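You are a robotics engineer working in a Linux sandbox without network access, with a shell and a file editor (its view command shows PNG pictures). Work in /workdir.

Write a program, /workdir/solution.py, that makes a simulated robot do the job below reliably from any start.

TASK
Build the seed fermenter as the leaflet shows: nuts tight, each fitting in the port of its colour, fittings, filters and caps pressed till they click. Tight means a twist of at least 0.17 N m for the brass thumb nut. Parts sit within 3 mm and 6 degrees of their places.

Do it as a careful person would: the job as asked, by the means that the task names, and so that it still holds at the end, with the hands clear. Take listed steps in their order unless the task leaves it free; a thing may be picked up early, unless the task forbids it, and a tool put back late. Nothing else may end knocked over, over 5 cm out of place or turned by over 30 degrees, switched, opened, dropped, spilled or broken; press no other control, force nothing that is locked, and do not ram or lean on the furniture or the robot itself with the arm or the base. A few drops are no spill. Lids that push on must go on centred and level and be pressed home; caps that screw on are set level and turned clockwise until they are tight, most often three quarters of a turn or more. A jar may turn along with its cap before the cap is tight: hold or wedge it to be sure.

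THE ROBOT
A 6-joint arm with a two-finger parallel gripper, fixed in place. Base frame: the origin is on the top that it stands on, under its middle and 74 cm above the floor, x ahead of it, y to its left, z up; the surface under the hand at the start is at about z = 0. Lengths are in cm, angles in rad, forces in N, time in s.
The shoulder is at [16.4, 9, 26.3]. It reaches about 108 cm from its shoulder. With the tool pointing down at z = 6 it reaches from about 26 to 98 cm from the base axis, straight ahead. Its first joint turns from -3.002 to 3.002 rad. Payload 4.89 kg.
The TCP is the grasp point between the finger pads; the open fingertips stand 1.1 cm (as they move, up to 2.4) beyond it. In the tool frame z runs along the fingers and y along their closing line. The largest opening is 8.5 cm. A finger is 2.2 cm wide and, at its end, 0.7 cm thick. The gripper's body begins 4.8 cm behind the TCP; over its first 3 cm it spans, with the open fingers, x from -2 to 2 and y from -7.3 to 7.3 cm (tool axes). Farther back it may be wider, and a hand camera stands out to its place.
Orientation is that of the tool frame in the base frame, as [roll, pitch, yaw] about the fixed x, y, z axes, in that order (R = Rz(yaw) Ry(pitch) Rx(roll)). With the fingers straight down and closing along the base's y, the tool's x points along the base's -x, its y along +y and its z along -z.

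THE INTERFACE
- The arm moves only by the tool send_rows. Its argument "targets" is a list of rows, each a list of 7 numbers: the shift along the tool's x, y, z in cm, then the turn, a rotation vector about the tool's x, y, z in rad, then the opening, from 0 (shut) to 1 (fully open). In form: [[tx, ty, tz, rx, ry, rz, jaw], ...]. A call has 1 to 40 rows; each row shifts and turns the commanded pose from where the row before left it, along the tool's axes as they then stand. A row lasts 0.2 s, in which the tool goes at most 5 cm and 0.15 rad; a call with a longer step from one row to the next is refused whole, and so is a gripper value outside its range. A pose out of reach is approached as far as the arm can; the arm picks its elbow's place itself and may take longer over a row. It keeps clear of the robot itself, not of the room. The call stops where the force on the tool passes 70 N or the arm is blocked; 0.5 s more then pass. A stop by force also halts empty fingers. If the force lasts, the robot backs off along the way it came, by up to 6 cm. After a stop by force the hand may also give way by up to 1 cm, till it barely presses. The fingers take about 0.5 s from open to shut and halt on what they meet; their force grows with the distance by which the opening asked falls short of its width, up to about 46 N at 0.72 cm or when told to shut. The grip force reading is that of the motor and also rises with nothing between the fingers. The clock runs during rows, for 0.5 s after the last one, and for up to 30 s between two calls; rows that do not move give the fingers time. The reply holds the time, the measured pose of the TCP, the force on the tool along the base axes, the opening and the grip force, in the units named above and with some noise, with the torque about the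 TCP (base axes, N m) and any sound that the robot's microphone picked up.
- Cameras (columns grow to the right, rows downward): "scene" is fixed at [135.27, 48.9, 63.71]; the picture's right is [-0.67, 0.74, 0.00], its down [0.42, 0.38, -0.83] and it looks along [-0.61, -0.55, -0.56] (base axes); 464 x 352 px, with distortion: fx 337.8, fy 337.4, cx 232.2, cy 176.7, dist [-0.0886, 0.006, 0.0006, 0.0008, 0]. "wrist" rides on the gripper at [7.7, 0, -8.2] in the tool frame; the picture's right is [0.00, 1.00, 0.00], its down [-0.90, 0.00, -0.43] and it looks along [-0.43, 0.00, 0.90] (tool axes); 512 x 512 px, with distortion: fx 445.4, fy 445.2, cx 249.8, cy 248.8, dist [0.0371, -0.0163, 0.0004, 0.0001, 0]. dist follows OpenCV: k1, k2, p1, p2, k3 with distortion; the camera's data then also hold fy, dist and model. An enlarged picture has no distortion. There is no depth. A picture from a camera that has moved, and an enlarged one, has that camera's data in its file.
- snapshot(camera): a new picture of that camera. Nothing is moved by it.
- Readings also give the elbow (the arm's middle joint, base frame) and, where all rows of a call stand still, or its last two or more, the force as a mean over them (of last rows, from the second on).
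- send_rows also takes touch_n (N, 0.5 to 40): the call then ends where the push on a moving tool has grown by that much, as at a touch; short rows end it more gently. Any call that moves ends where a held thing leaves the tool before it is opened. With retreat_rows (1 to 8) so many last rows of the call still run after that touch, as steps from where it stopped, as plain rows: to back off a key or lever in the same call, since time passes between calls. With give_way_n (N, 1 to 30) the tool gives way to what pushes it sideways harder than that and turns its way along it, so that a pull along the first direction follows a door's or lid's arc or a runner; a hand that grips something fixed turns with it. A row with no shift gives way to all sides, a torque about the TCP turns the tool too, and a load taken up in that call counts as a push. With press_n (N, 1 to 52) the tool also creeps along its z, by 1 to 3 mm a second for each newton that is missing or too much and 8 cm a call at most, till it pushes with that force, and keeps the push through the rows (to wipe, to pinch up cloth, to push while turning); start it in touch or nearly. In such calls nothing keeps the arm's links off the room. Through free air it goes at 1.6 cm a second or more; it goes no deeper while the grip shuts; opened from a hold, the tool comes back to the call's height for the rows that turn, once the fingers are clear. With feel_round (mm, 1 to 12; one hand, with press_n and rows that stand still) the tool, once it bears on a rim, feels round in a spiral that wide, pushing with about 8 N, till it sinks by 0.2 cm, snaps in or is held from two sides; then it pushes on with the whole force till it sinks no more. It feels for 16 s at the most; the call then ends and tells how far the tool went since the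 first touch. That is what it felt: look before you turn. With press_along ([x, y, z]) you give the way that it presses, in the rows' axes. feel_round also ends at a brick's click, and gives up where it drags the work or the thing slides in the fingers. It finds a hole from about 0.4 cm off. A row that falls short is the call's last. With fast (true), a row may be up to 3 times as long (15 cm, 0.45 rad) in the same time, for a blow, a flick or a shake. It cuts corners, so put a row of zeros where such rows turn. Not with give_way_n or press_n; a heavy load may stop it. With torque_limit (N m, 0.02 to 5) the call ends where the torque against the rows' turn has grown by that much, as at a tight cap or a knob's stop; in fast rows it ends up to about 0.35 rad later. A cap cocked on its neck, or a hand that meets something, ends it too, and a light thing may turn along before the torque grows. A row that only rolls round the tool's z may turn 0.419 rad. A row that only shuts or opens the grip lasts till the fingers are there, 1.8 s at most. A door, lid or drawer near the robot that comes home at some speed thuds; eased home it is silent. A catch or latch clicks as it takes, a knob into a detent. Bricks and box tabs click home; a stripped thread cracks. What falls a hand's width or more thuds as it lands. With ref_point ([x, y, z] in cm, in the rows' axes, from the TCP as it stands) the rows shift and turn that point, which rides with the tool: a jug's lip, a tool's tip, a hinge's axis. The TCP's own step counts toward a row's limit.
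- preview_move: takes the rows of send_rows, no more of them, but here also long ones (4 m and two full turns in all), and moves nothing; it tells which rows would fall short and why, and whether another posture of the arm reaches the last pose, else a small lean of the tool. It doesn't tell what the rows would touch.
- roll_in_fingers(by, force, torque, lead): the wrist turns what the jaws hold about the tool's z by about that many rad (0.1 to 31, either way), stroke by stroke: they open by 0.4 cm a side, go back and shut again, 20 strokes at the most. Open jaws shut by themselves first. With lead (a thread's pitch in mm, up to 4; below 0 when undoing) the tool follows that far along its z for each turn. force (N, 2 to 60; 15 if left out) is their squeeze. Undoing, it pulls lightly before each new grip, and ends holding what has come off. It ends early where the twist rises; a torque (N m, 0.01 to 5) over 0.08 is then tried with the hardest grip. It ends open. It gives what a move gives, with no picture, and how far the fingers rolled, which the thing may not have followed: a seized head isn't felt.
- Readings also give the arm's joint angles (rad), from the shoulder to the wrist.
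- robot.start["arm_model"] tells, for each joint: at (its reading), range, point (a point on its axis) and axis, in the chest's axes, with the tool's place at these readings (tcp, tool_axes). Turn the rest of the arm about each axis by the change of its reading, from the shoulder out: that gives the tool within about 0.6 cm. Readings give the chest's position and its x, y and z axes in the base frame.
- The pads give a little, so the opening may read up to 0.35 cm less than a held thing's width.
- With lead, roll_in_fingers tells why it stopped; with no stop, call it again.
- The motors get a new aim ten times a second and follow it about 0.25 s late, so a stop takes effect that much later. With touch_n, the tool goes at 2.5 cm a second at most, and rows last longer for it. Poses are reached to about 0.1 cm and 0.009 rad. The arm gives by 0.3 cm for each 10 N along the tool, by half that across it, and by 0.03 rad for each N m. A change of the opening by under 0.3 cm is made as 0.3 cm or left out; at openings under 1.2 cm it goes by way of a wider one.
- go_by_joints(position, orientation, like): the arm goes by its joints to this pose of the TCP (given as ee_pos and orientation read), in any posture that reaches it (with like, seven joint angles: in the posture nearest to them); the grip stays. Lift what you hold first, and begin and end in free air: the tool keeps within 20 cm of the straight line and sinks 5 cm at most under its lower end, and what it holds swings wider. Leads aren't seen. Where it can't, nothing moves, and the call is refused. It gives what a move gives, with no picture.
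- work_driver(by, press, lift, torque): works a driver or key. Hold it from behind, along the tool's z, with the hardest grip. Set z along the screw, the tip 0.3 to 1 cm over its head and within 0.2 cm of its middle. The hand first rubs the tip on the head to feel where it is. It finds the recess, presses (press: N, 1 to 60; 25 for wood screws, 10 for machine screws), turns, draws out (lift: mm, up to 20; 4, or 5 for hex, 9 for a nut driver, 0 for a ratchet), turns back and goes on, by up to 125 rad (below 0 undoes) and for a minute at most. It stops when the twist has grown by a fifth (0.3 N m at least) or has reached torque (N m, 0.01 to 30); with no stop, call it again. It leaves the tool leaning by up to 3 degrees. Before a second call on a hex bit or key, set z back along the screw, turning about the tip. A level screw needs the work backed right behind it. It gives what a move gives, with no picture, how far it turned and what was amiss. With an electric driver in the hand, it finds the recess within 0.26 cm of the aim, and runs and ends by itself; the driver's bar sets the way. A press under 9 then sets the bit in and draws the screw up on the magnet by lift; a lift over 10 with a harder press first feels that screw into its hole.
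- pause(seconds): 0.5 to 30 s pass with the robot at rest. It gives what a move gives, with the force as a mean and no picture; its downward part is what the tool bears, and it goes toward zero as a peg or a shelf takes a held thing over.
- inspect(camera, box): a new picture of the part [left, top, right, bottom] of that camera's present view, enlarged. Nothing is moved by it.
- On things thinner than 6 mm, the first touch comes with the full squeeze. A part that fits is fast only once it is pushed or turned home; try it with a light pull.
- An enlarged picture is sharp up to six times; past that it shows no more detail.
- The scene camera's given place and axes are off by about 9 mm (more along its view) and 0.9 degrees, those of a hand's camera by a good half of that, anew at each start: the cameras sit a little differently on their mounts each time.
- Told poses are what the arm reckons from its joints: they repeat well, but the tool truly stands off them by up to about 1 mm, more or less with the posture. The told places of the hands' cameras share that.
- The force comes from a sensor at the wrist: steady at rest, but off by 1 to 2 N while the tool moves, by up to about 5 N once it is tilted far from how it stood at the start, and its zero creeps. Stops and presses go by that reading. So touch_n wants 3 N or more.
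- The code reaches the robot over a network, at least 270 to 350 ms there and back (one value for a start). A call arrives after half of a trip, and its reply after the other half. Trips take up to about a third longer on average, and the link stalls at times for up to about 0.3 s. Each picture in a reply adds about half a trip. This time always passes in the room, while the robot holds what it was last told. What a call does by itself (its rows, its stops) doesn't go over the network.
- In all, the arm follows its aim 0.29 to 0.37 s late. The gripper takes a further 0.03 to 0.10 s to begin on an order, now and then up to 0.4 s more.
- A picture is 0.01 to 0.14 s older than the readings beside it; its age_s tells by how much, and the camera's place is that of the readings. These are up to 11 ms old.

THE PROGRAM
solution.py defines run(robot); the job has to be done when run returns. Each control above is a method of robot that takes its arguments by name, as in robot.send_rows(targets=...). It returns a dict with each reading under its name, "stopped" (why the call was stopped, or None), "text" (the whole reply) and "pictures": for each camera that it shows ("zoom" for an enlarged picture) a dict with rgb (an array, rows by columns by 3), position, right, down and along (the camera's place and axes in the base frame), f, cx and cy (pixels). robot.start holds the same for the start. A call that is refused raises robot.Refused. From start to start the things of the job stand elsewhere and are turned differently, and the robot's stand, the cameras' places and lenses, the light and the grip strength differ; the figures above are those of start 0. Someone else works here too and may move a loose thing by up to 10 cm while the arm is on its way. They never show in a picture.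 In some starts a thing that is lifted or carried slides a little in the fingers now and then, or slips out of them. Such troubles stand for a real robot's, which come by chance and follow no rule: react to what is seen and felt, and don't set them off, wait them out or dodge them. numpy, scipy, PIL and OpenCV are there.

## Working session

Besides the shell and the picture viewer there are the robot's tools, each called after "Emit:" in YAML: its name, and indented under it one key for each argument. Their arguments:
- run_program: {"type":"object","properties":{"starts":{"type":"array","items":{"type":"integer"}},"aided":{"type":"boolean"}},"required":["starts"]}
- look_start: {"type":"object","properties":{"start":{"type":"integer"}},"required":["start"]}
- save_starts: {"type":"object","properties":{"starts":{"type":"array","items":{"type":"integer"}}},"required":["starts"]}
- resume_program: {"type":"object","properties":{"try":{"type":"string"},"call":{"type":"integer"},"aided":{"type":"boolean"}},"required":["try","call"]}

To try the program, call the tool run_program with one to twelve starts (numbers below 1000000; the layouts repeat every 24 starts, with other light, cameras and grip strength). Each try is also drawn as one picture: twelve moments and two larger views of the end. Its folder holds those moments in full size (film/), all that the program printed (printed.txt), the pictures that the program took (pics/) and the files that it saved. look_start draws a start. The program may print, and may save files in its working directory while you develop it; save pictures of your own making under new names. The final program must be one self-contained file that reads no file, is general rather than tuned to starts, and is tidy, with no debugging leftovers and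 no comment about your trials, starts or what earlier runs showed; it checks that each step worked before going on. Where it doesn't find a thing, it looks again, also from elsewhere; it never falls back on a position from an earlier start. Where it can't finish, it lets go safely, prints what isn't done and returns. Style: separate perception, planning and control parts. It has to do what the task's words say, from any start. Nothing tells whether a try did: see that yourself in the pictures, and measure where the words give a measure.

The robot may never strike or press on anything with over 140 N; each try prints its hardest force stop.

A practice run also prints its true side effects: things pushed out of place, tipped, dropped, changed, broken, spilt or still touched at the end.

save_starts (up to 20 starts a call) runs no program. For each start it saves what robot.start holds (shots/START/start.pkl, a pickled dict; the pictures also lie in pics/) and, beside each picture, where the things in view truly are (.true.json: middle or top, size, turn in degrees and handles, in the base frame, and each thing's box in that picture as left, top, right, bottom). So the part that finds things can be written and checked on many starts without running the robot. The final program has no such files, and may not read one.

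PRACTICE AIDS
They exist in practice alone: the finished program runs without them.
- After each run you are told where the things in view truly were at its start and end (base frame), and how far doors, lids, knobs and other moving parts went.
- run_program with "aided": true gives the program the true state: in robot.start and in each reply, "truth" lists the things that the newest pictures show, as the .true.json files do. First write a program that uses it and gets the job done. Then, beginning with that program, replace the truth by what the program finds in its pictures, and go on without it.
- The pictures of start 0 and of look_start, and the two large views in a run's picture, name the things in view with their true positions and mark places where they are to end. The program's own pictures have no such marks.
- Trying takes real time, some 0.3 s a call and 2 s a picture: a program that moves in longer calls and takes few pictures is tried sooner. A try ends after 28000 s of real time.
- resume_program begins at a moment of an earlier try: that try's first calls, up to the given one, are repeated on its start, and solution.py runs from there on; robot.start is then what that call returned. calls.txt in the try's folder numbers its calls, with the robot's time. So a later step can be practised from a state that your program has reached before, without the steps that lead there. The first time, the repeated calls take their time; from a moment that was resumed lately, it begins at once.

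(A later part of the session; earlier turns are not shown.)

```bash
cd /workdir; cat src/p0_head.py src/p4_control.py src/devtail.py
```

```text
"""Builds the seed fermenter of the leaflet.

The program has five parts: what is known of the parts, perception (their edges are fitted to pictures
of the wrist camera), planning (reach and clearance), control (moves and touches) and the job itself.
Lengths are in cm, angles in rad, forces in N. A pose is a 4 x 4 matrix, in the base frame unless named otherwise.
"""
from dataclasses import dataclass
from functools import cached_property
from itertools import product

import cv2
import numpy as np
from scipy.optimize import linear_sum_assignment
from scipy.spatial.distance import cdist
from scipy.spatial.transform import Rotation

UP = np.array([0.0, 0.0, 1.0])
inverse, norm = np.linalg.inv, np.linalg.norm


class Trouble(Exception):
    """A step did not work out."""


class Lost(Trouble):
    """A thing is nowhere to be found."""


class Missing(Trouble):
    """A thing is not where it was last seen."""

    def __init__(self, thing, how='is not where it was'):
        super().__init__(f'the {thing.kind.name} {how}')
        self.thing = thing


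def turn(vector):
    return cv2.Rodrigues(np.array(vector, float))[0]


def turn_between(a, b):
    """Rotation vector, in the base axes, that takes pose a's axes to pose b's."""
    return Rotation.from_matrix(b[:3, :3] @ a[:3, :3].T).as_rotvec()


def frame(position=(0, 0, 0), axes=np.eye(3)):
    pose = np.eye(4)
    pose[:3, :3], pose[:3, 3] = axes, position
    return pose


def upright(position, yaw=0.0):
    return frame(position, turn(yaw * UP))


def moved(pose, shift=(0, 0, 0), spin=(0, 0, 0), pivot=None):
    """The pose turned about the pivot (its own origin if none is given), then shifted."""
    pivot = pose[:3, 3] if pivot is None else pivot
    axes = turn(spin)
    return frame(pivot + axes @ (pose[:3, 3] - pivot) + shift, axes @ pose[:3, :3])


def apply(pose, points):
    return np.asarray(points, float) @ pose[:3, :3].T + pose[:3, 3]


def unit(vector):
    return np.asarray(vector, float) / max(norm(vector), 1e-9)


def polar(radius, angle):
    return radius * np.cos(angle), radius * np.sin(angle)


def wrap(angle, period=2 * np.pi):
    return (angle + period / 2) % period - period / 2


def yaw_of(pose):
    return np.arctan2(pose[1, 0] - pose[0, 1], pose[0, 0] + pose[1, 1])


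def levelled(pose):
    """Only the pose's place and turn on the bench."""
    return upright(pose[:3, 3] * (1, 1, 0), yaw_of(pose))


def lean_of(pose):
    """Rotation vector that stands the pose's z axis upright."""
    return unit(np.cross(pose[:3, 2], UP)) * np.arccos(np.clip(pose[2, 2], -1, 1))


# ------------------------------------------------------------------------------------------------
# Control
# ------------------------------------------------------------------------------------------------

FULL_OPENING = 8.5
SIDE_GIVE = 0.015
WRIST_SWING = 2.95


class Arm:
    """Moves the tool, and keeps its pose in the frame in which the wrist camera's place is told."""

    def __init__(self, robot):
        self.robot = robot
        self.offset, self.idle_force = np.zeros(3), np.zeros(3)
        self.reply = self.pose = self.opening = None
        self.clicked = False
        self.note(robot.start)
        self.jaw = min(self.opening / FULL_OPENING, 1.0)
        self.offset = View(robot.start['pictures']['wrist'], self.opening).tool[:3, 3] - self.pose[:3, 3]
        self.note(robot.start)

    @property
    def roll(self):
        return self.reply['joint angles'][-1]

    @property
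    def push(self):
        """The force on the tool, less what it read when it last settled in free air."""
        return self.reply['force'] - self.idle_force

    def call(self, control, **arguments):
        """Calls one of the robot's controls, and listens for a click."""
        try:
            reply = getattr(self.robot, control)(**arguments)
        except self.robot.Refused as refusal:
            raise Trouble(f'the robot refused a call: {refusal}') from None
        self.clicked |= 'snap' in reply['text'].partition('heard:')[2]
        return reply

    def note(self, reply):
        """Takes over the readings of a move. Returns why it was stopped, or None."""
        self.reply, self.opening = reply, reply['opening']
        self.pose = frame(reply['ee_pos'] + self.offset, Rotation.from_euler('xyz', reply['orientation']).as_matrix())
        return reply.get('stopped')

    def correct(self, pose):
        """Takes over the finer reading of the pose that comes with a picture."""
        self.offset += 0.1 * (pose - self.pose)[:3, 3]
        self.pose = pose

    def send(self, rows, **options):
        """Returns why the rows were stopped, or None."""
        for first in range(0, len(rows), 40):
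            targets = [[*map(float, row), self.jaw] for row in rows[first:first + 40]]
            stopped = self.note(self.call('send_rows', targets=targets, **options))
            if stopped:
                return stopped
        return None

    def follow(self, poses, stride=4.5, **options):
        """Goes straight from one of the poses to the next, by rows of this length at most."""
        rows, here, last = [], self.pose, self.pose
        for pose in poses:
            shift, spin = (pose - last)[:3, 3], turn_between(last, pose)
            count = int(max(norm(shift) / stride, norm(spin) / 0.145)) + 1
            for share in np.arange(1, count + 1) / count:
                goal, axes = moved(last, share * shift, share * spin), here[:3, :3]
                step, twist = np.round((goal - here)[:3, 3] @ axes, 2), np.round(turn_between(here, goal) @ axes, 3)
                rows.append(np.r_[step, twist])
                here = here @ frame(step, turn(twist))
            last = pose
        return self.send(rows, **options)

    def shift(self, step, stride=4.5, **options):
        return self.follow([moved(self.pose, step)], stride, **options)

    def settle(self, pose):
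        """Comes down on the pose, which is in free air, from just above it."""
        stopped = self.follow([moved(pose, height * UP) for height in (0.8, 0.4, 0.2, 0)], touch_n=12)
        if stopped:
            raise Trouble(f'the hand was stopped in what seemed free air: {stopped}')
        self.idle_force = np.array(self.reply['force'])

    def grip(self, opening):
        self.jaw = float(np.clip(opening / FULL_OPENING, 0, 1))
        self.send(np.zeros((2, 6)))

    def feel_in(self):
        """Feels for the way into a hole under the load, and pushes lightly till it sinks no more."""
        self.send(np.zeros((2, 6)), press_n=8, feel_round=3, press_along=[float(v) for v in -self.pose[2, :3]])

    def press(self, most, depth=np.inf):
        """Presses down by steps, yielding sideways, till it clicks, is this deep or pushes this hard; then eases off."""
        start, sent = self.pose, np.zeros(3)
        for _ in range(int(most / 4) + 2):
            if self.clicked or self.push[2] > most or (start - self.pose)[2, 3] > depth:
                break
            step = SIDE_GIVE * self.push * (1, 1, 0) - 0.25 * UP
            if self.shift(step):
                return
            sent += step
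        if self.push[2] > 3:
            self.shift(0.85 * ((self.pose - start)[:3, 3] - sent))

    def twist(self, angle, advance=0.0, **options):
        """Advances along the tool's axis, then rolls the wrist by the angle."""
        count = int(abs(angle) / 0.41) + 1
        return self.send([(0, 0, advance, 0, 0, 0)] * bool(advance) + [(0, 0, 0, 0, 0, angle / count)] * count, **options)

    def tighten(self, torque):
        """Turns the nut between the fingers till the twist rises to the torque. Tells whether it did."""
        stopped = self.note(self.call('roll_in_fingers', by=6.0, force=15, torque=torque, lead=10 * THREAD_PITCH))
        self.jaw = self.opening / FULL_OPENING
        return 'rose to the torque' in (stopped or '')




# ================= DEV ONLY =================
import pickle, time, json, os, glob, traceback
np.set_printoptions(suppress=True, linewidth=200, precision=3)
LOG = open('log.txt', 'a')
DEV = dict(calls=0, views=[], fits=[], t0=time.time(), job=None)
CFG = json.load(open('/workdir/cfg.json'))
def log(*a): print(f"[{DEV['calls']}|{time.time() - DEV['t0']:.0f}]", *a, file=LOG, flush=True)
def p6(T): return np.r_[T[:3, 3], np.degrees(lean_of(T)[:2]), np.degrees(yaw_of(T))]
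def d6(a, b): return np.r_[(b - a)[:3, 3], np.degrees(turn_between(a, b))]
def shape_name(s): return next((k.name for k in ALL_PARTS if s in (k.shape, k.whole)), '?')
class Spy:
    def __init__(s, robot): s.robot, s.start, s.Refused = robot, robot.start, robot.Refused
    def __getattr__(s, name):
        def call(**kw):
            r = getattr(s.robot, name)(**kw); DEV['calls'] += 1
            if r.get('truth'): DEV['truth'] = r['truth']; DEV.setdefault('all', {}).update({(t['name'], round(t['centre'][0] / 3), round(t['centre'][1] / 3)): t for t in r['truth'] if 'centre' in t})
            if name in ('inspect', 'snapshot') and 'heard' in r['text']: log('    heard in picture', r['text'].partition('heard')[2][:40])
            if name not in ('inspect', 'snapshot'):
                opts = {k: v for k, v in kw.items() if k not in ('targets', 'press_along')}
                rows = np.array(kw.get('targets', [[0] * 7]))
                extra = [l for l in r['text'].split('\n') if l.split(':')[0] not in ('t', 'ee_pos', 'orientation', 'force', 'ft_torque', 'opening', 'grip_force', 'joint angles', 'elbow', 'chest position', 'chest axes', 'mean force', "joints allow a turn about the tool's z of") and l.strip()]
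                if opts or extra or r['stopped'] or CFG.get('all') or abs(r['force'][2]) > 5:
                    log('   ', name, len(rows), rows[:, :3].sum(0), opts, '-> z %.2f' % r['ee_pos'][2], 'F', r.get('mean force', r['force']), 'T', r['ft_torque'], 'o', r['opening'], 'g', r['grip_force'], (r['stopped'] or '')[:70], [e for e in extra if not e.startswith("stopped") and "so far" not in e] or '')
            return r
        return call
def patch(cls, name):
    old = getattr(cls, name)
    def deco(f):
        setattr(cls, name, lambda *a, **k: f(old, *a, **k))
    return deco
@patch(Eye, 'look')
def _(old, s, *a, **k):
    v = old(s, *a, **k); v.n = DEV['calls']
    pickle.dump(dict(rgb=v.rgb, opening=v.opening, focal=v.focal, centre=v.centre, size=v.size, tool=v.tool, n=v.n, mount=s.mount, bench_colour=s.bench_colour, bench=s.bench), open('views.pkl', 'ab'))
    return v
@patch(Eye, 'fit')
def _(old, s, shape, pose, views, spread, spans=None, others=(), *a, **k):
    P, q = old(s, shape, pose, views, spread, spans, others, *a, **k)
    if not DEV.get('mute'): pickle.dump(dict(name=shape_name(shape), whole=any(k.whole is shape for k in ALL_PARTS), start=pose, pose=P, q=q, views=[v.n for v in views], others=[(o.kind.name, o.pose) for o in others], mount=s.mount), open('fits.pkl', 'ab'))
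    DEV.setdefault('qs', []).append(q)
    if not DEV.get('quiet') and not DEV.get('mute'): log('    fit', shape_name(shape), [v.n for v in views], 'q %.2f' % q, 'd', d6(pose, P), 'at', p6(P))
    return P, q
@patch(Workshop, 'identify')
def _(old, s, kind, position, *a):
    DEV['quiet'] = True; t, q = old(s, kind, position, *a); DEV['quiet'] = False
    d = [norm(np.array(x['centre'][:2]) - t.pose[:2, 3]) for x in DEV.get('all', {}).values() if kind.name in x['name']]
    log('  identify', kind.name, position[:2], '->', t.pose[:2, 3], 'q %.2f' % q, 'off %.1f' % min(d) if d else ''); return t, q
@patch(Eye, 'calibrate')
def _(old, s, *a):
    DEV['quiet'] = True; poses, q = old(s, *a); DEV['quiet'] = False
    log('  calibrate', d6(np.eye(4), inverse(MOUNT) @ s.mount), [p6(p) for p in poses], 'q %.2f' % q); return poses, q
@patch(Builder, 'choose_grasp')
def _(old, s, thing, *a):
    t = time.time(); r = old(s, thing, *a); T = thing.pose @ r
    log('  grasp', thing.kind.name, 'yaw %.0f tilt %.0f' % (np.degrees(np.arctan2(-T[0, 1], T[1, 1])), np.degrees(np.arccos(min(1, -T[2, 2])))), '%.1fs' % (time.time() - t)); return r
@patch(Workshop, 'gauge')
def _(old, s, thing, seat, view):
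    DEV['quiet'] = True; DEV['qs'] = []; r = old(s, thing, seat, view); DEV['quiet'] = False
    tr = [(t['centre'], t.get('foot_top_z'), t.get('tilt')) for t in DEV.get('truth', []) if thing.kind.name.split()[-1] in t['name'] and 'centre' in t and norm(np.array(t['centre'][:2]) - thing.pose[:2, 3]) < 1.5]
    log('  gauge', thing.kind.name, 'None' if r[1] < 0.35 else '%.2f lean %.1f' % (seat.height(r[0]), np.degrees(norm(lean_of(r[0])))), 'q', np.array(DEV['qs']).round(2), tr or ''); return r
def truth_of(kind):
    words = kind.name.split()
    return [(t['name'], t['centre'], t.get('tilt')) for t in DEV.get('truth', []) if 'centre' in t and all(w in t['name'] for w in words[-1:]) and (len(words) < 2 or words[-1] not in ('cap', 'filter', 'probe') or words[0] in t['name'])]
def tell(kind, pose): return 'None' if pose is None else '%s lean %.0f low %.2f' % (Thing(kind, pose).middle.round(1), np.degrees(norm(lean_of(pose))), Thing(kind, pose).lowest)
@patch(Eye, 'attitudes')
def _(old, s, kind, point, view, others):
    DEV['mute'] = True; t = time.time(); r = old(s, kind, point, view, others); DEV['mute'] = False
    log('  attitudes', view.n, point.round(1), tell(kind, r[0]), 'ev %.0f' % s.evidence(kind.whole or kind.shape, r[0], [view], others), '%.0fs' % (time.time() - t)); return r
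@patch(Workshop, 'examine')
def _(old, s, kind, *a):
    DEV['quiet'] = True; DEV['qs'] = []; r = old(s, kind, *a); DEV['quiet'] = False
    log('  EXAMINE', kind.name, tell(kind, r), 'q %.2f' % DEV['qs'][-1], truth_of(kind)); return r
@patch(Planner, 'upturn')
def _(old, s, thing, *a):
    r = old(s, thing, *a); tl = lambda T: round(np.degrees(np.arccos(min(1, -T[2, 2]))) * np.sign(T[2, 0] + 1e-9))
    log('  UPTURN', thing.kind.name, r and (tl(thing.pose @ r[0]), tl(r[1] @ r[0]), tell(thing.kind, r[1]))); return r
@patch(Planner, 'drag')
def _(old, s, thing):
    t = time.time(); r = old(s, thing); log('  DRAG', thing.kind.name, r and (r[0][:3, 3], r[0][:3, 2], r[1]), '%.0fs' % (time.time() - t)); return r
@patch(Workshop, 'measure_load')
def _(old, s):
    DEV['quiet'] = True; DEV['qs'] = []; before = s.load
    try: r = old(s)
    finally: DEV['quiet'] = False
    log('    in hand', before[0].kind.name, 'q %.2f>%.2f' % (DEV['qs'][0], max(DEV['qs'])), 'd', d6(before[1], s.load[1]).round(2)); return r
@patch(Builder, 'lower')
def _(old, s, seat, height, *a):
    r = old(s, seat, height, *a); log('  lower to %.2f got %.2f' % (height, r)); return r
@patch(Trouble, '__init__')
def _(old, s, *a): old(s, *a); log('!! TROUBLE', *a)
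class Halt(BaseException): pass
def checkpoint(job, tag):
    sh = job.shop
    st = dict(things=[{k: v for k, v in vars(t).items() if k != 'kind'} for t in sh.things], eye={k: v for k, v in vars(job.eye).items() if k not in ('robot', 'arm')},
              arm={k: v for k, v in vars(job.arm).items() if k not in ('robot', 'reply')}, ports={k.name: v for k, v in job.ports.items()},
              load=sh.load and (sh.things.index(sh.load[0]), sh.load[1]), start=DEV['start'], tag=tag, step=DEV.get('step', 0))
    pickle.dump(st, open('ck%04d.pkl' % DEV['calls'], 'wb')); log('== CHECKPOINT', tag, 'real %.0fs' % (time.time() - DEV['t0']), 't', job.arm.reply['t'])
@patch(Builder, 'attempt')
def _(old, s, action, *a):
    if not a: return None if DEV.get('state') else old(s, action)
    DEV['step'] = DEV.get('step', -1) + 1
    if DEV['step'] < DEV.get('state', {}).get('step', 0) or DEV['step'] in CFG.get('skip', []): return
    checkpoint(s, '%d %s %s' % (DEV['step'], action.__name__, a[0].kind.name))
    if CFG.get('stop') == DEV['step']: raise Halt()
    if CFG.get('probe') and DEV['step'] == 18:
        for _, nut, seat in s.steps()[6:9]:
            s.spin(nut, seat, 0); s.arm.grip(0); T = []
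            def tz():
                s.arm.send(np.zeros((2, 6))); return s.arm.reply['ft_torque'][2]
            zero = np.mean([tz() for _ in range(3)])
            for k in range(14):
                s.arm.twist(0.03); T.append(np.mean([tz(), tz()]) - zero)
                if abs(T[-1]) > 0.23: break
            s.arm.grip(NUT.width + 0.9); s.arm.shift(APPROACH * UP)
            log('PROBE', np.round(T, 2))
    return old(s, action, *a)
@patch(Builder, '__init__')
def _(old, s, robot):
    st = DEV.get('state')
    if st: now, robot.start = robot.start, st['start']
    old(s, robot); DEV['job'] = s
    if st:
        for t, d in zip(s.shop.things, st['things']): vars(t).update(d)
        vars(s.eye).update(st['eye']); s.arm.reply = now; vars(s.arm).update(st['arm'])
        s.ports = {k: st['ports'][k.name] for k in PORT_FITTINGS}
        s.shop.load = st['load'] and (s.shop.things[st['load'][0]], st['load'][1])
_run = run
def run(robot):
    robot = Spy(robot); DEV['start'] = robot.start
    for f in glob.glob('/workdir/shots/*/start.pkl'):
        n = f.split('/')[-2]
        if n in CFG and np.allclose(pickle.load(open(f, 'rb'))['pictures']['scene']['position'], robot.start['pictures']['scene']['position']): CFG.update(CFG[n])
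    if robot.start['t'] > 0:
        run_no, call = CFG['resume']
        DEV['state'] = pickle.load(open('/workdir/runs/' + run_no + '/ck%04d.pkl' % call, 'rb')); DEV['start'] = DEV['state']['start']; DEV['calls'] = call
    try:
        if CFG.get('script'):
            job = Builder(robot); exec(open('/workdir/' + CFG['script']).read(), {**globals(), 'job': job, 'robot': robot})
        else: _run(robot)
    except Halt: log('halted')
    except Exception: log(''.join(l for l in traceback.format_exc().splitlines(True) if '^^' not in l and 'old' not in l)[-900:]); print('EXC')
    log('TRUTH', [(t['name'], t.get('centre')) for t in DEV.get('truth', [])])
    log('END real %.0fs' % (time.time() - DEV['t0']))
```

```bash
cd /workdir; cat src/p6_build.py
```

```text
# ------------------------------------------------------------------------------------------------
# The job
# ------------------------------------------------------------------------------------------------

NUT_TORQUE = 0.25
SEATED = 0.3
ATTEMPTS = 6


class Builder:
    """Puts the parts in their places, in the leaflet's order."""

    def __init__(self, robot):
        self.shop = Workshop(robot)
        self.arm, self.eye, self.planner = self.shop.arm, self.shop.eye, self.shop.planner
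        self.rest_pose = self.arm.pose
        self.ports = self.taken_from = None
        self.astray = []

    def steps(self):
        """The leaflet, as (what is done, the part, its seat)."""
        thing = self.shop.thing
        vessel, plate = thing(VESSEL), thing(PLATE)

        def on(holder, height, entry, x=0.0, y=0.0):
            return Seat(holder, frame((x, y, height)), entry)

        nuts = [(nut, on(vessel, NUT_SEAT, STUD_TOP - NUT_SEAT, *stud))
                for nut, stud in zip([other for other in self.shop.things if other.kind is NUT], STUDS)]
        return [
            *[(self.thread_on, thing(kind), on(vessel, COLLAR + height, SPINDLE_TOP - COLLAR - height))
              for kind, height in ((TURBINE, 0), (SLEEVE, 2.4), (IMPELLER, 4.4))],
            (self.click_in, thing(SPINDLE_CAP), on(vessel, COLLAR + 6.9, 0.7)),
            (self.lay_on, thing(SEAL), on(vessel, RIM - 0.6, 0.6)),
            (self.lay_on, plate, on(vessel, POST_TOP, STUD_TOP - POST_TOP)),
            *[(self.set_nut, *nut) for nut in nuts],
            *[(self.run_down, *nut) for nut in nuts],
            *[(self.tighten, *nut) for nut in 2 * nuts[::-1]],
            *[(self.click_in, thing(kind), on(plate, PLATE_THICKNESS, -kind.bottom, *self.ports[kind]))
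              for kind in PORT_FITTINGS],
            (self.click_in, thing(CONDENSER), on(plate, BOSS_TOP, 1.2)),
            *[(self.click_in, thing(kind), on(thing(holder), holder.top - 0.9, 0.9))
              for kind, holder in ((SAMPLE_CAP, SAMPLE_PIPE), (INLET_FILTER, SPARGER), (EXHAUST_FILTER, CONDENSER))]]

    # Taking a part to its seat

    def choose_grasp(self, part, seat):
        """The tool's pose in the part's frame that suits both ends best. Turns the seat to match.

        A part that cannot be taken as it lies is first stood up, or drawn to where there is room for that.
        """
        for _ in range(6):
            choice = self.planner.grasp(part, seat.pose, self.hand_heights(part, seat), self.arm.roll)
            if choice:
                seat.local = seat.local @ upright((0, 0, 0), choice[1])
                return choice[0]
            if part.kind.wall or not self.stand_up(part):
                self.drag(part)
            if not part.hangs:
                self.astray.append(part)
                self.recover()
        raise Trouble(f'the {part.kind.name} does not stay upright')

    @staticmethod
    def hand_heights(part, seat):
        """The heights over its seat that the hand takes a part through."""
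        lowest = 0.0 if seat.entry < 3 or part.kind.rest else max(seat.entry - 3.8, 0)
        return lowest, lowest + 1.5, seat.entry + HOVER

    def stand_up(self, part):
        """Turns a fallen part upright, or part of the way: a fitting into its slot, any other on a free place.

        Tells whether there was a way to do so.
        """
        choice = self.planner.upturn(part, self.eye.bench)
        if choice:
            self.pick(part, choice[0])
            self.set_down(choice[1])
        return bool(choice)

    def drag(self, part):
        arm, choice = self.arm, None if part.hangs else self.planner.drag(part)
        if choice is None:
            raise Missing(part, 'cannot be reached')
        pose, shift = choice
        arm.grip(0)
        self.shop.travel(moved(pose, 2 * UP))
        arm.settle(moved(pose, 0.7 * UP))
        arm.follow([moved(pose, -0.6 * UP)], 0.15, touch_n=3)
        arm.follow([moved(arm.pose, -0.12 * UP), moved(arm.pose, shift - 0.12 * UP)], 0.4, touch_n=12)
        arm.shift(2 * UP, 1.0)

    def pick(self, part, grasp):
        shop, arm, kind = self.shop, self.arm, part.kind
        arm.grip(kind.width + 2 * PLAY)
        over = part.highest - pad_corners(part.pose @ grasp, kind.width)[:, 2].min() + 0.6
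        shop.travel(moved(part.pose @ grasp, APPROACH * UP))
        views = [shop.look_at(part, 1.2)]
        shop.remeasure(part, views, 1.0)
        arm.settle(moved(part.pose @ grasp, min(over, APPROACH - 1) * UP))
        if arm.follow([part.pose @ grasp], 0.4, touch_n=6):
            raise Missing(part)
        views.append(shop.look_at(part, 0.5))
        shop.remeasure(part, views, 0.3, 0.3)
        arm.grip(0)
        if abs(arm.opening - kind.width + 0.15) > 0.4:
            raise Missing(part)
        held, pose = inverse(views[-1].tool) @ part.pose, arm.pose
        held[1, 3] = inverse(grasp)[1, 3]
        shop.load, self.taken_from = (part, held), part.pose
        stopped = arm.shift(2.5 * UP, 0.5, touch_n=12)
        shop.check_grip()
        if stopped:
            arm.follow([pose], 0.5, touch_n=20)
            shop.load = None
            raise Missing(part, 'does not come up')
        if part.hangs:
            arm.shift((-1 - kind.bottom) * UP, 1.0)
        shop.measure_load()

    def set_down(self, pose):
        """Sets the load down in about this pose, in the rack or where it can lie."""
        shop, (part, held) = self.shop, self.shop.load
        pose = self.planner.resting_place(part, held, pose, self.eye.bench)
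        if Thing(part.kind, pose).hangs:
            slot = Seat(Thing(RACK, pose), np.eye(4), -part.kind.bottom)
            shop.travel(self.tool_over(slot, slot.entry + HOVER))
            self.line_up(slot)
            self.insert(slot, 0.3)
        else:
            shop.travel(moved(pose @ inverse(held), HOVER * UP))
            shop.measure_load()
            self.arm.settle(moved(pose @ inverse(shop.load[1]), UP))
        self.arm.follow([moved(pose @ inverse(shop.load[1]), -0.4 * UP)], 0.2, touch_n=4)
        self.let_go()
        part.pose = shop.settled(part.kind, part.pose)

    def tool_over(self, seat, height):
        """The tool's pose that holds the load this high over the seat."""
        return seat.pose @ frame(height * UP) @ inverse(self.shop.load[1])

    def load_height(self, seat):
        self.shop.check_grip()
        return seat.height(self.arm.pose @ self.shop.load[1])

    def line_up(self, seat):
        """Brings the load just over the seat, till a picture shows the two in line."""
        part = self.shop.load[0]
        for _ in range(3):
            self.arm.settle(self.tool_over(seat, seat.entry + 0.6))
            if not self.shop.measure_load():
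                raise Trouble(f'the {part.kind.name} is not seen in the hand')
            error = inverse(seat.pose) @ part.pose
            if norm(apply(error, part.kind.bottom * UP)[:2]) < 0.07 and norm(lean_of(error)) < 0.012:
                break

    def check_hold(self, seat, grasp):
        """Raises Trouble if the load has turned in the fingers so that the hand no longer has room at the seat."""
        part, held = self.shop.load
        if norm(turn_between(np.eye(4), grasp @ held)) > 0.1 and self.planner.room_over(
                self.tool_over(seat, 0), self.hand_heights(part, seat), part.kind.width + 0.8, (part,)) < 0:
            raise Trouble(f'the {part.kind.name} has turned in the fingers')

    def fetch(self, part, seat):
        """Picks the part up and lines it up over its seat. The plate would hide the vessel, which is seen first."""
        shop = self.shop
        if part.kind is PLATE:
            shop.face(shop.base.middle, 30, 0.0, 0.3)
            shop.remeasure(shop.base, [shop.look_at(shop.base)], 1.0)
        grasp = self.choose_grasp(part, seat)
        self.pick(part, grasp)
        self.check_hold(seat, grasp)
        shop.travel(self.tool_over(seat, seat.entry + HOVER))
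        shop.measure_load()
        self.check_hold(seat, grasp)
        if part.kind is not PLATE:
            mouth = apply(seat.pose, (seat.entry + part.kind.bottom - 1) * UP)
            is_bare = not any(thing.mounted and thing.kind.rest for thing in shop.things)
            lean = 0.02 * (shop.base.kind is PLATE and is_bare)
            shop.remeasure(shop.base, [self.eye.look(mouth, 3), self.eye.look()], 1.0, 0.1, lean)
        self.line_up(seat)

    def lower(self, seat, height, touch=6):
        """Lowers the load to this height over the seat, or till it touches. Returns the height that it got to."""
        now = self.load_height(seat)
        is_over = now > seat.entry + 0.3
        goal = self.tool_over(seat, height) if is_over else moved(self.arm.pose, (height - now) * seat.pose[:3, 2])
        self.arm.follow([goal], 0.2 if now - height < 3.2 else 0.4, touch_n=touch)
        return self.load_height(seat)

    def insert(self, seat, height, most=12):
        """Lowers the load to this height over the seat.

        Where it catches, the hand yields, then feels for the hole, and then pushes, with this force at most.
        """
        arm, caught_at, tries = self.arm, np.inf, 0
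        arm.clicked = False
        for _ in range(7):
            now = self.load_height(seat)
            if now > height + 0.2 and not arm.clicked:
                now = self.lower(seat, height)
            if now < height + 0.2 or arm.clicked:
                return
            caught_at, tries = now, 0 if now < caught_at - 0.3 else tries + 1
            if tries > 3:
                break
            if tries % 2:
                arm.feel_in()
            else:
                arm.press(most if tries else 12, min(now - height - 0.15, 0.3))
        arm.shift((seat.entry + 1 - self.load_height(seat)) * UP, 1.0)
        raise Trouble(f'the {self.shop.load[0].kind.name} does not go into its place')

    def let_go(self):
        part, held = self.shop.load
        self.shop.load, part.pose = None, self.arm.pose @ held
        self.arm.grip(part.kind.width + 0.8)
        self.arm.shift(APPROACH * UP, 1.5)

    def check_seated(self, part, seat, allowance=SEATED):
        part.mounted = False
        part.mounted = self.shop.sits_down(part, seat, allowance)
        if not part.mounted:
            raise Trouble(f'the {part.kind.name} does not sit down')

    # The kinds of step

    def thread_on(self, part, seat):
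        """Takes a part down the spindle as far as the hand goes into the vessel, and lets it slide home."""
        if not part.mounted:
            self.fetch(part, seat)
            self.insert(seat, seat.entry - 0.8)
            stack = [self.shop.thing(kind) for kind in (TURBINE, SLEEVE, IMPELLER)]
            heights = np.arange(self.load_height(seat) - 0.2, 0, -0.2)
            clear = [self.planner.room_over(self.tool_over(seat, height), [0], part.kind.width + 0.8, stack) > 0.3
                     for height in heights] + [False]
            if clear[0]:
                self.lower(seat, heights[np.argmin(clear) - 1], 8)
            self.let_go()
        self.check_seated(part, seat)

    def lay_on(self, part, seat):
        if not part.mounted:
            self.fetch(part, seat)
            if seat.entry > 1:
                self.insert(seat, seat.entry - 0.8)
                self.insert(seat, 0.5)
            self.lower(seat, -0.2, 5)
            self.let_go()
        self.check_seated(part, seat)

    def click_in(self, part, seat):
        """Presses a part home: in the grip as far as that holds, and then from above."""
        arm, snug = self.arm, np.clip(seat.entry - 0.65, 0.2, 0.5)
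        if not part.mounted:
            self.fetch(part, seat)
            if seat.entry > 3:
                self.insert(seat, seat.entry - 0.8)
            self.insert(seat, snug, 26)
            arm.press(26)
            self.let_go()
            self.check_seated(part, seat, SEATED if arm.clicked else SEATED + snug + 0.1)
        if not arm.clicked:
            self.press_from_above(part)
            self.check_seated(part, seat)
        if not arm.clicked:
            raise Trouble(f'the {part.kind.name} does not click')

    def press_from_above(self, part):
        self.shop.touch_top(part, part.kind.top)
        self.arm.press(52)
        self.arm.shift(2 * UP)
        self.arm.grip(part.kind.width + 0.8)

    def set_nut(self, nut, seat):
        if not nut.mounted:
            self.fetch(nut, seat)
            self.insert(seat, 0.6)
            self.let_go()
        self.check_seated(nut, seat, 0.8)

    def spin(self, nut, seat, strokes):
        """Turns the nut by so many long strokes with a light grip, or till it resists."""
        arm, shop = self.arm, self.shop
        if not nut.mounted:
            self.set_nut(nut, seat)
        arm.grip(NUT.width + 0.9)
        shop.travel(self.planner.stance(nut.middle + APPROACH * UP, arm.opening, [nut], -WRIST_SWING))
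        shop.remeasure(shop.base, [self.eye.look()], 0.5, 0.1, 0.02)
        arm.twist(-WRIST_SWING - arm.roll)
        place = apply(seat.pose, seat.height(nut.pose) * UP + holding(NUT, 0, 0, 0)[:3, 3])
        pose = frame(place, heading(yaw_of(arm.pose @ frame(axes=DOWNWARD))))
        arm.settle(moved(pose, 1.6 * UP))
        if arm.follow([pose], 0.4, touch_n=6):
            raise Trouble('the fingers do not get round a nut')
        for _ in range(strokes):
            arm.grip(NUT.width - 0.2)
            resisted = arm.twist(2 * WRIST_SWING, THREAD_PITCH, torque_limit=0.08)
            arm.grip(NUT.width + 0.9)
            if resisted:
                return
            arm.twist(-WRIST_SWING - arm.roll)

    def run_down(self, nut, seat):
        """Brings a nut down to just over the plate, which one nut alone would tip."""
        for _ in range(2):
            self.spin(nut, seat, round((seat.height(nut.pose) - 0.12) / THREAD_PITCH))
            self.arm.shift(APPROACH * UP)
            self.check_seated(nut, seat, 0.8)
            if seat.height(nut.pose) < SEATED:
                break

    def tighten(self, nut, seat):
        self.spin(nut, seat, 6)
        is_tight = any(self.arm.tighten(NUT_TORQUE) for _ in range(3))
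        self.arm.shift(APPROACH * UP)
        self.shop.remeasure(self.shop.base, [self.eye.look()], 0.5, 0.1, 0.02)
        self.check_seated(nut, seat, 0.8)
        if not is_tight or seat.height(nut.pose) > SEATED:
            raise Trouble('a nut does not get tight')

    # Going through the job

    def free_hand(self):
        """Lifts the hand clear, and puts what it holds back where it was taken from."""
        shop, arm = self.shop, self.arm
        shop.check_grip()
        if shop.load:
            arm.shift(max(3, 1.5 - shop.load[0].kind.bottom) * UP, 1.0)
            self.set_down(self.taken_from)
        else:
            arm.grip(min(max(arm.opening, 1.5) + 0.8, FULL_OPENING))
            arm.shift(APPROACH * UP, 1.5)

    def recover(self, part=None, seat=None):
        """Frees the hand, and looks again for whatever has gone astray: first on its seat, if it was let go there."""
        self.free_hand()
        while self.astray:
            self.arm.grip(FULL_OPENING)
            if self.astray[0] is not part:
                self.shop.find_again(self.astray[0])
            elif not self.shop.is_on_seat(part, seat):
                self.shop.find_again(part)
                part.mounted = seat.holds(part.pose)
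            self.astray.pop(0)

    def attempt(self, action, *arguments):
        for number in range(1, ATTEMPTS + 1):
            try:
                if number > 1:
                    self.recover(*arguments)
                return action(*arguments)
            except Trouble as trouble:
                if isinstance(trouble, Lost) or number == ATTEMPTS:
                    raise
                if isinstance(trouble, Missing) and trouble.thing not in self.astray:
                    self.astray.append(trouble.thing)

    def prepare(self):
        """Calibrates the camera, reads the colours of the ports and finds all the parts."""
        self.arm.grip(FULL_OPENING)
        if self.ports is None:
            self.ports = self.shop.calibrate()
            self.shop.thing(VESSEL).mounted = True
        self.shop.survey([thing for thing in self.shop.things if thing.pose is None and thing.kind is not RACK])
        self.shop.note_rack()

    def build(self):
        steps = None
        try:
            self.attempt(self.prepare)
            steps = self.steps()
            while steps:
                self.attempt(*steps[0])
                steps.pop(0)
            print('The fermenter is built.')
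        except (Trouble, ArithmeticError, ValueError, cv2.error) as trouble:
            left = ', '.join(dict.fromkeys(part.kind.name for _, part, _ in steps)) if steps else 'all parts'
            print(f'Stopped, as {trouble}. Not done: {left}.')
        try:
            self.free_hand()
            self.shop.travel(moved(self.rest_pose, 5 * UP))
        except Trouble as trouble:
            print(f'The hand could not be taken clear: {trouble}.')


def run(robot):
    Builder(robot).build()
```

```bash
cd /workdir; cat src/p5_job.py
```

```text
# ------------------------------------------------------------------------------------------------
# Finding and following the things
# ------------------------------------------------------------------------------------------------

STATIONS = [((73, -1), 0.0, 0.3), ((99, 0), 0.0, 0.3), ((52, -1), 0.0, 0.25), ((48, -20), -1.57, 0.2),
            ((45, 8), -1.57, 0.1), ((80, 10), -1.57, 0.1), ((104, 8), 0.0, 0.4), ((104, -10), 0.0, 0.4),
            ((72, -12), -1.57, 0.3), ((32, 0), 3.14, 0.2), ((60, 6), 1.57, 0.2)]
CALIBRATION_VIEWS = [(PLATE, 24, 2.7, 0.1), (PLATE, 34, 1.5, 0.3), (PLATE, 24, 0.0, 0.5), (PLATE, 36, 0.0, 0.1),
                     (PLATE, 24, -1.5, 0.4), (PLATE, 32, -2.7, 0.1),
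                     (VESSEL, 32, -2.1, 0.44), (VESSEL, 36, 0.0, 0.44), (VESSEL, 32, 2.1, 0.44)]


class Workshop:
    """Keeps track of where the things are, and takes the hand to them."""

    def __init__(self, robot):
        self.arm = Arm(robot)
        self.eye = Eye(robot.start['pictures']['wrist'], self.arm)
        self.things = [Thing(kind) for kind in (*ALL_PARTS, RACK)]
        self.planner = Planner(Linkage(robot.start), self.things)
        self.load = None

    @property
    def base(self):
        """The part by which the fermenter is best seen."""
        return self.thing(PLATE if self.thing(PLATE).mounted else VESSEL)

    def thing(self, kind):
        return next(thing for thing in self.things if thing.kind is kind)

    def near(self, thing, reach=12):
        """The other things that may hide this one."""
        return [other for other in self.things if other is not thing and other.pose is not None
                and norm((other.pose - thing.pose)[:2, 3]) < reach + other.kind.radius]

    def travel(self, goal):
        """Goes to the pose by a clear way; if the arm does not get there, it comes back."""
        arm, way = self.arm, [self.arm.pose]
        for _ in range(3):
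            path = self.planner.route(arm.pose, goal, arm.opening, self.load)
            stopped = arm.follow(path)
            self.check_grip()
            if stopped:
                raise Trouble(f'the arm was stopped on its way: {stopped}')
            if norm((arm.pose - goal)[:3, 3]) < 0.5 and norm(turn_between(arm.pose, goal)) < 0.03:
                return
            way += path[:np.argmin([norm(pose - arm.pose) for pose in path])]
        arm.follow(way[::-1])
        raise Trouble('the arm does not get there')

    def face(self, point, distance, yaw, slant):
        self.travel(self.planner.viewpoint(point, distance, yaw, slant, self.arm.opening, self.load))

    def look_at(self, thing, margin=0.8):
        kind = thing.kind
        size = kind.reach if thing.leans else np.hypot(kind.radius, (kind.top - max(kind.bottom, 0)) / 3)
        return self.eye.look(thing.middle, size + margin)

    def identify(self, kind, position):
        """Looks closely at the place. Returns a thing of this kind as it best fits there, and how well it does."""
        thing = Thing(kind, upright(position))
        view, others = self.look_at(thing, 1.0 + 0.25 * kind.radius), self.near(thing)
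        span, slack = 0.6 + 0.25 * kind.radius, max(0.12 * kind.radius, 0.3)
        spread = (3, 3, slack, 0.003, 0.003, 0.3 * bool(kind.period))
        fits = [self.eye.fit(kind.shape, upright(position, yaw), [view], spread, (span, span, 0, 0, 0, 0.2), others)
                for yaw in ((0, 0.35, 0.7) if kind is PLATE else (0,))]
        pose, quality = max(fits, key=lambda fit: fit[1])
        if kind.period:
            pose = self.eye.orient(kind, pose, view, others)
            pose, quality = self.eye.fit(kind.shape, pose, [view], spread, (0.3, 0.3, slack, 0, 0, 0.05), others,
                                         widths=slack * np.array([0.2, 0.13, 0.08, 0.05]))
        thing.pose = self.eye.stood_up(pose, view, position[2])
        return thing, quality * min(self.eye.colour_share(view, pose, kind.patch, kind.colour, others) / 0.45, 1)

    def is_explained(self, view, point):
        """Whether the top of a thing that is already known lies on the line of sight through the point."""
        eye = self.eye.camera(view)[:3, 3]
        for thing in self.things:
            if thing.pose is not None and thing.kind is not RACK:
                face = apply(thing.pose, thing.kind.patch[2] * UP)
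                if norm(eye + (point - eye) * (face - eye)[2] / (point - eye)[2] - face) < 0.85 * thing.kind.radius + 0.3:
                    return True
        return False

    def rack_slots(self):
        """The places where a fitting may hang: in line with the two probes, whose colours are unmistakable."""
        rack, first, second = (self.thing(kind).pose for kind in (RACK, ACIDITY_PROBE, OXYGEN_PROBE))
        if rack is not None:
            return [apply(rack, (step * RACK_PITCH, 0, RACK_TOP)) for step in range(-3, 4)]
        if first is None or second is None:
            return []
        along = unit((second - first)[:3, 3])
        return [first[:3, 3] + step * RACK_PITCH * along for step in sorted(range(-5, 7), key=lambda step: abs(step - 2))]

    def note_rack(self):
        """Notes where the rack stands, from the fittings that hang in it."""
        hanging = np.array([thing.pose[:2, 3] for thing in self.things if thing.kind.rest])
        along = np.linalg.svd(hanging - hanging.mean(0))[2][0]
        self.thing(RACK).pose = upright((*hanging.mean(0), self.eye.bench), np.arctan2(along[1], along[0]))
        for thing in self.things:
            thing.slot = thing.pose if thing.kind.rest else None

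    def stations(self, wanted):
        """Places to look at, with the yaw and slant of the view: the bench all over, and the rack once it turns up."""
        seen = 0
        for (x, y), yaw, slant in STATIONS:
            yield (x, y, 0.0), yaw, slant
            hanging = [thing.pose[:3, 3] for thing in wanted if thing.kind.rest and thing.pose is not None]
            if len(hanging) > seen and any(thing.kind.rest and thing.pose is None for thing in wanted):
                seen = len(hanging)
                yield np.mean(hanging, 0), -1.57, 0.2

    def survey(self, wanted):
        """Looks over the bench, from one place after another, till the wanted things are found."""
        feet = {thing: thing.pose[2, 3] if thing.mounted else self.eye.bench + thing.kind.rest for thing in wanted}
        guesses = {thing: [] for thing in wanted}
        for thing in wanted:
            thing.pose = None
        for point, yaw, slant in self.stations(wanted):
            self.face(np.array(point), 46 - 0.6 * point[2], yaw, slant)
            view = self.eye.look()
            self.eye.note_bench(view)
            for thing in wanted:
                if thing.pose is None:
                    guesses[thing] += self.search_view(view, thing, feet[thing])
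            if all(thing.pose is not None for thing in wanted):
                return
        for thing in wanted:
            if thing.pose is None and guesses[thing]:
                thing.pose = max(guesses[thing], key=lambda guess: guess[0])[1]
        if any(thing.pose is None for thing in wanted):
            raise Lost('not found: ' + ', '.join(thing.kind.name for thing in wanted if thing.pose is None))

    def search_view(self, view, thing, foot):
        """Gives the thing its pose if the view surely shows it. Returns the less sure finds as (quality, pose)."""
        kind, eye, guesses = thing.kind, self.eye, []
        places = [place for place in self.rack_slots()
                  if kind.rest and eye.colour_share(view, upright(place), kind.patch, kind.colour) > 0.15]
        if not kind.rest or kind in (ACIDITY_PROBE, OXYGEN_PROBE) or self.thing(RACK).pose is not None:
            places += eye.spot(view, kind, foot)
        places = [place for place in places if eye.sees(view, place, kind.radius)
                  and not self.is_explained(view, place + kind.patch[2] * UP)]
        for place in places[:3]:
            found, quality = self.identify(kind, place)
            if quality > GOOD_FIT and not self.is_explained(view, apply(found.pose, kind.patch[2] * UP)):
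                guesses.append((quality, found.pose))
                if quality > SURE_FIT or kind is VESSEL:
                    thing.pose = found.pose
                    break
        return guesses

    def landing(self, view, ray, kind):
        """Where the heart of a part that is seen along this ray would be, lying on the bench or on a known thing."""
        eye, above = self.eye.camera(view)[:3, 3], min(kind.radius, 1.2)
        balls = beads(eye, eye + ray * (self.eye.bench + above - eye[2]) / min(ray[2], -0.1), above, 150)
        for thing in self.things:
            if thing.pose is not None and thing.kind.radius > 3:
                balls = balls[:np.argmax(np.r_[thing.gaps(balls) < 0, True]) + 1]
        return balls[-1, :3]

    def settled(self, kind, pose):
        """The pose, set straight if it is that of a part standing on the bench or hanging in the rack."""
        foot = self.eye.bench + kind.rest
        if Thing(kind, pose).leans or abs(pose[2, 3] - foot) > 0.5:
            return pose
        return upright((*pose[:2, 3], foot), yaw_of(pose))

    def examine(self, kind, pose, view):
        """Looks from two more sides at what the view shows in this pose. Returns its true pose, if it is of this kind."""
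        eye, shape, others = self.eye, kind.whole or kind.shape, self.near(Thing(kind, pose))
        views, poses = [view], [pose]
        along = np.arctan2(pose[1, 2], pose[0, 2])

        def refit(pose, widths):
            lean = 0.1 if Thing(kind, pose).leans else 0.01
            return eye.fit(shape, pose, views, (1, 1, 1, lean, lean, 0.1), None, others, widths=widths)

        def worth(pose):
            return eye.evidence(shape, pose, views, others) * (1 if Thing(kind, pose).leans else 1.1)

        for yaw in (along + 0.3, along + np.pi - 0.3) if abs(pose[2, 2]) < 0.7 else (2.1, -2.1):
            heart = apply(poses[0], kind.heart)
            self.face(heart, 22 + kind.reach, yaw, 0.7)
            views.insert(0, eye.look(heart, kind.reach + 1.5))
            poses = [eye.fit(shape, pose, views, (1, 1, 2, 0.03, 0.03, 0.1), (0, 0, 2.5 / len(views), 0, 0, 0), others,
                             eye.sight_axes(views[1], heart), heart, (0.15, 0.1, 0.06, 0.04))[0] for pose in poses[:4]]
            poses += eye.attitudes(kind, apply(max(poses, key=worth), kind.heart), views[0], others)[:4]
            poses.sort(key=lambda pose: -eye.evidence(shape, pose, views[:1], others))
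        pose = max((refit(pose, (0.2, 0.1, 0.06, 0.04))[0] for pose in poses), key=worth)
        if kind is PLATE:
            pose = eye.orient(kind, pose, view, others)
        pose, quality = refit(pose, (0.06, 0.04, 0.03))
        pose = self.settled(kind, pose)
        return pose if quality > kind.least_fit + 0.05 and self.planner.can_rest(Thing(kind, pose), eye.bench) else None

    def hunt(self, thing):
        """Looks over the bench, from the thing's last place outward, for a loose thing that may lie any way up."""
        eye, kind, tried = self.eye, thing.kind, []
        if thing.pose is not None:
            thing.pose, thing.last_seen = None, thing.middle[:2]
        known = [other for other in self.things if other.pose is not None]
        stations = sorted([(thing.last_seen, 0.0, 0.2)] + STATIONS, key=lambda station: norm(station[0] - thing.last_seen))
        for place, yaw, slant in stations:
            self.face(np.r_[place, 0], 46, yaw, slant)
            view, finds = eye.look(), []
            eye.note_bench(view)
            points = [self.landing(view, ray, kind) for ray in eye.strays(view, kind, known)]
            points = [point for point in points if self.planner.is_on_bench(point) and eye.sees(view, point, kind.radius)
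                      and sum(norm(point - other) < 1.5 for other in tried) < 2]
            for point in points[:3]:
                tried.append(point)
                close, others = eye.look(point, kind.reach + 1.5), self.near(Thing(kind, frame(point)))
                pose = eye.attitudes(kind, point, close, others)[0]
                worth = eye.evidence(kind.whole or kind.shape, pose, [close], others)
                finds.append((worth, pose, close))
                if worth > 30:
                    break
            for worth, pose, close in sorted(finds, key=lambda find: -find[0]):
                if worth > 8 and thing.pose is None:
                    thing.pose = self.examine(kind, pose, close)
            if thing.pose is not None:
                return
        raise Lost(f'the {kind.name} is not found')

    def find_again(self, thing):
        """Looks for a thing that is not where it was; if it is mounted, all the fermenter has gone with it."""
        if not thing.mounted:
            return self.hunt(thing)
        poses, change = {rider: rider.pose for rider in self.things if rider.mounted}, np.eye(4)
        for rider in poses.keys() - {thing}:
            rider.pose = None
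        try:
            self.survey([thing])
            change = levelled(thing.pose) @ inverse(levelled(poses[thing]))
        finally:
            for rider, pose in poses.items():
                rider.pose = change @ pose

    def calibrate(self):
        """Finds the two large parts, and from their sight and a touch how the camera sits on the hand.

        Returns the port of each fitting.
        """
        plate, vessel = self.thing(PLATE), self.thing(VESSEL)
        self.survey([vessel, plate])
        views = {PLATE: [], VESSEL: []}
        for kind, distance, yaw, slant in CALIBRATION_VIEWS:
            self.face(self.thing(kind).middle, distance, yaw, slant)
            views[kind].append(self.look_at(self.thing(kind), 1.5))
        (plate.pose,), _ = self.eye.calibrate([(plate, views[PLATE])], 3.0)
        plate.pose = self.eye.key(PLATE, plate.pose, views[PLATE])
        vessel.pose = self.eye.key(VESSEL, moved(vessel.pose, plate.pose[2, 3] * UP), views[VESSEL])
        (plate.pose, vessel.pose), quality = self.eye.calibrate([(plate, views[PLATE]), (vessel, views[VESSEL])], 0.5)
        if quality < GOOD_FIT:
            raise Trouble('the camera could not be calibrated')
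        ports = self.read_ports(views[PLATE])
        error = self.touch_top(vessel, SPINDLE_TOP)
        self.arm.shift(2 * UP)
        self.arm.grip(FULL_OPENING)
        if abs(error) > 0.45:
            raise Trouble('the spindle is not felt where it is seen')
        self.eye.mount[2, 3] -= error
        plate.pose, vessel.pose = moved(plate.pose, error * UP), moved(vessel.pose, error * UP)
        self.eye.bench = (plate.pose[2, 3] + vessel.pose[2, 3]) / 2
        return ports

    def touch_top(self, thing, height):
        """Sets the shut fingers on the thing's top, at this height on its axis. Returns how much higher they found it."""
        arm = self.arm
        arm.grip(0)
        pose = self.planner.stance(apply(thing.pose, (height + fingertip(0)) * UP), 0, [thing], arm.roll)
        self.travel(moved(pose, 1.5 * UP))
        arm.settle(moved(pose, 0.5 * UP))
        arm.follow([moved(pose, -0.6 * UP)], 0.1, touch_n=3)
        return (arm.pose - pose)[2, 3]

    def read_ports(self, views):
        """The port of each fitting, by the colours round the ports."""
        plate = self.thing(PLATE)
        shares = [[sum(self.eye.colour_share(view, plate.pose @ frame((x, y, 0)), (0.8, 1.17, PLATE_THICKNESS), kind.colour)
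                       for view in views) for x, y in PORTS] for kind in PORT_FITTINGS]
        return {PORT_FITTINGS[row]: PORTS[column] for row, column in zip(*linear_sum_assignment(shares, maximize=True))}

    def remeasure(self, thing, views, span=0.0, height=0.1, lean=0.0):
        """Fits a thing anew: to the newest view alone, which must show it, and then to all."""
        kind, others = thing.kind, self.near(thing)
        lean = 0.03 if thing.leans else lean
        spread = (2, 2, height, lean, lean, 0.2 * bool(kind.period or thing.leans))
        pose, quality = self.eye.fit(thing.shape, thing.pose, views[-1:], spread,
                                     (span, span, 0, 0, 0, 0.1) if span else None, others)
        if quality < kind.least_fit:
            raise Missing(thing)
        if len(views) > 1:
            pose, _ = self.eye.fit(thing.shape, pose, views, spread, None, others)
        change = levelled(pose) @ inverse(levelled(thing.pose))
        for other in self.things:
            if thing.mounted and other.mounted:
                other.pose = change @ other.pose
        thing.pose = pose

    def gauge(self, thing, seat, view):
        """The pose on its seat, at any height, that best fits the part, and how well it does."""
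        kind, others = thing.kind, self.near(thing)
        play = 0.05 + 0.01 * kind.radius ** 2
        spread = (play, play, 0.5, 0.02, 0.02, 0.2 * bool(kind.period))
        start = self.eye.orient(kind, seat.pose, view, others) if 0 < kind.period < 6 else seat.pose
        fits = [self.eye.fit(kind.shape, start @ frame(height * UP), [view], spread, (0.1, 0.1, 0.15, 0, 0, 0.05), others)
                for height in np.arange(-0.25, min(seat.entry, 1.3), 0.25)]
        return max(((pose, quality * (seat.height(pose) > -0.45)) for pose, quality in fits), key=lambda fit: fit[1])

    def sits_down(self, thing, seat, allowance):
        """Whether a part that was put on its seat stands within the allowance of it; looks from other sides if in doubt."""
        def is_down():
            return seat.height(thing.pose) + thing.kind.radius * norm(lean_of(thing.pose)) < allowance

        expected, fits = seat.pose @ frame(min(allowance, 0.6) * UP), []
        for yaw in (None, 0.0, 2.1, -2.1):
            thing.pose = expected
            if yaw is not None:
                self.face(thing.middle, 22, yaw, 0.45)
            thing.pose, quality = self.gauge(thing, seat, self.look_at(thing, 1.0))
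            if quality > SURE_FIT and is_down():
                return True
            fits.append((thing.pose, quality))
        thing.pose, quality = max(fits, key=lambda fit: fit[1])
        if quality < thing.kind.least_fit:
            thing.pose = expected
            raise Missing(thing)
        return is_down()

    def is_on_seat(self, thing, seat):
        """Whether a thing that left the fingers close over its seat has landed on it."""
        let_go_at = thing.pose
        if let_go_at is None or norm((let_go_at - seat.pose)[:2, 3]) > 1.5:
            return False
        try:
            thing.mounted = self.sits_down(thing, seat, max(min(seat.entry, 1.5) - 0.2, 0.3))
        except Missing:
            thing.pose = let_go_at
        return thing.mounted

    def check_grip(self):
        """Raises Missing if the fingers have lost their load."""
        if self.load and self.arm.opening < self.load[0].kind.width - 0.6:
            (thing, held), self.load = self.load, None
            thing.pose = self.arm.pose @ held
            raise Missing(thing)

    def measure_load(self):
        """Fits the held thing, which may have slid or turned in the fingers. Tells whether the picture shows it."""
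        self.check_grip()
        thing, held = self.load
        kind, thing.pose = thing.kind, self.arm.pose @ held
        view = self.eye.look(apply(thing.pose, (kind.bottom + kind.top) / 2 * UP),
                             np.hypot(kind.radius, (kind.top - kind.bottom) / 3) + 0.6)
        pose, quality = self.eye.fit_held(kind, view, held)
        if quality > kind.least_fit:
            thing.pose, self.load = pose, (thing, inverse(view.tool) @ pose)
        return quality > kind.least_fit
```

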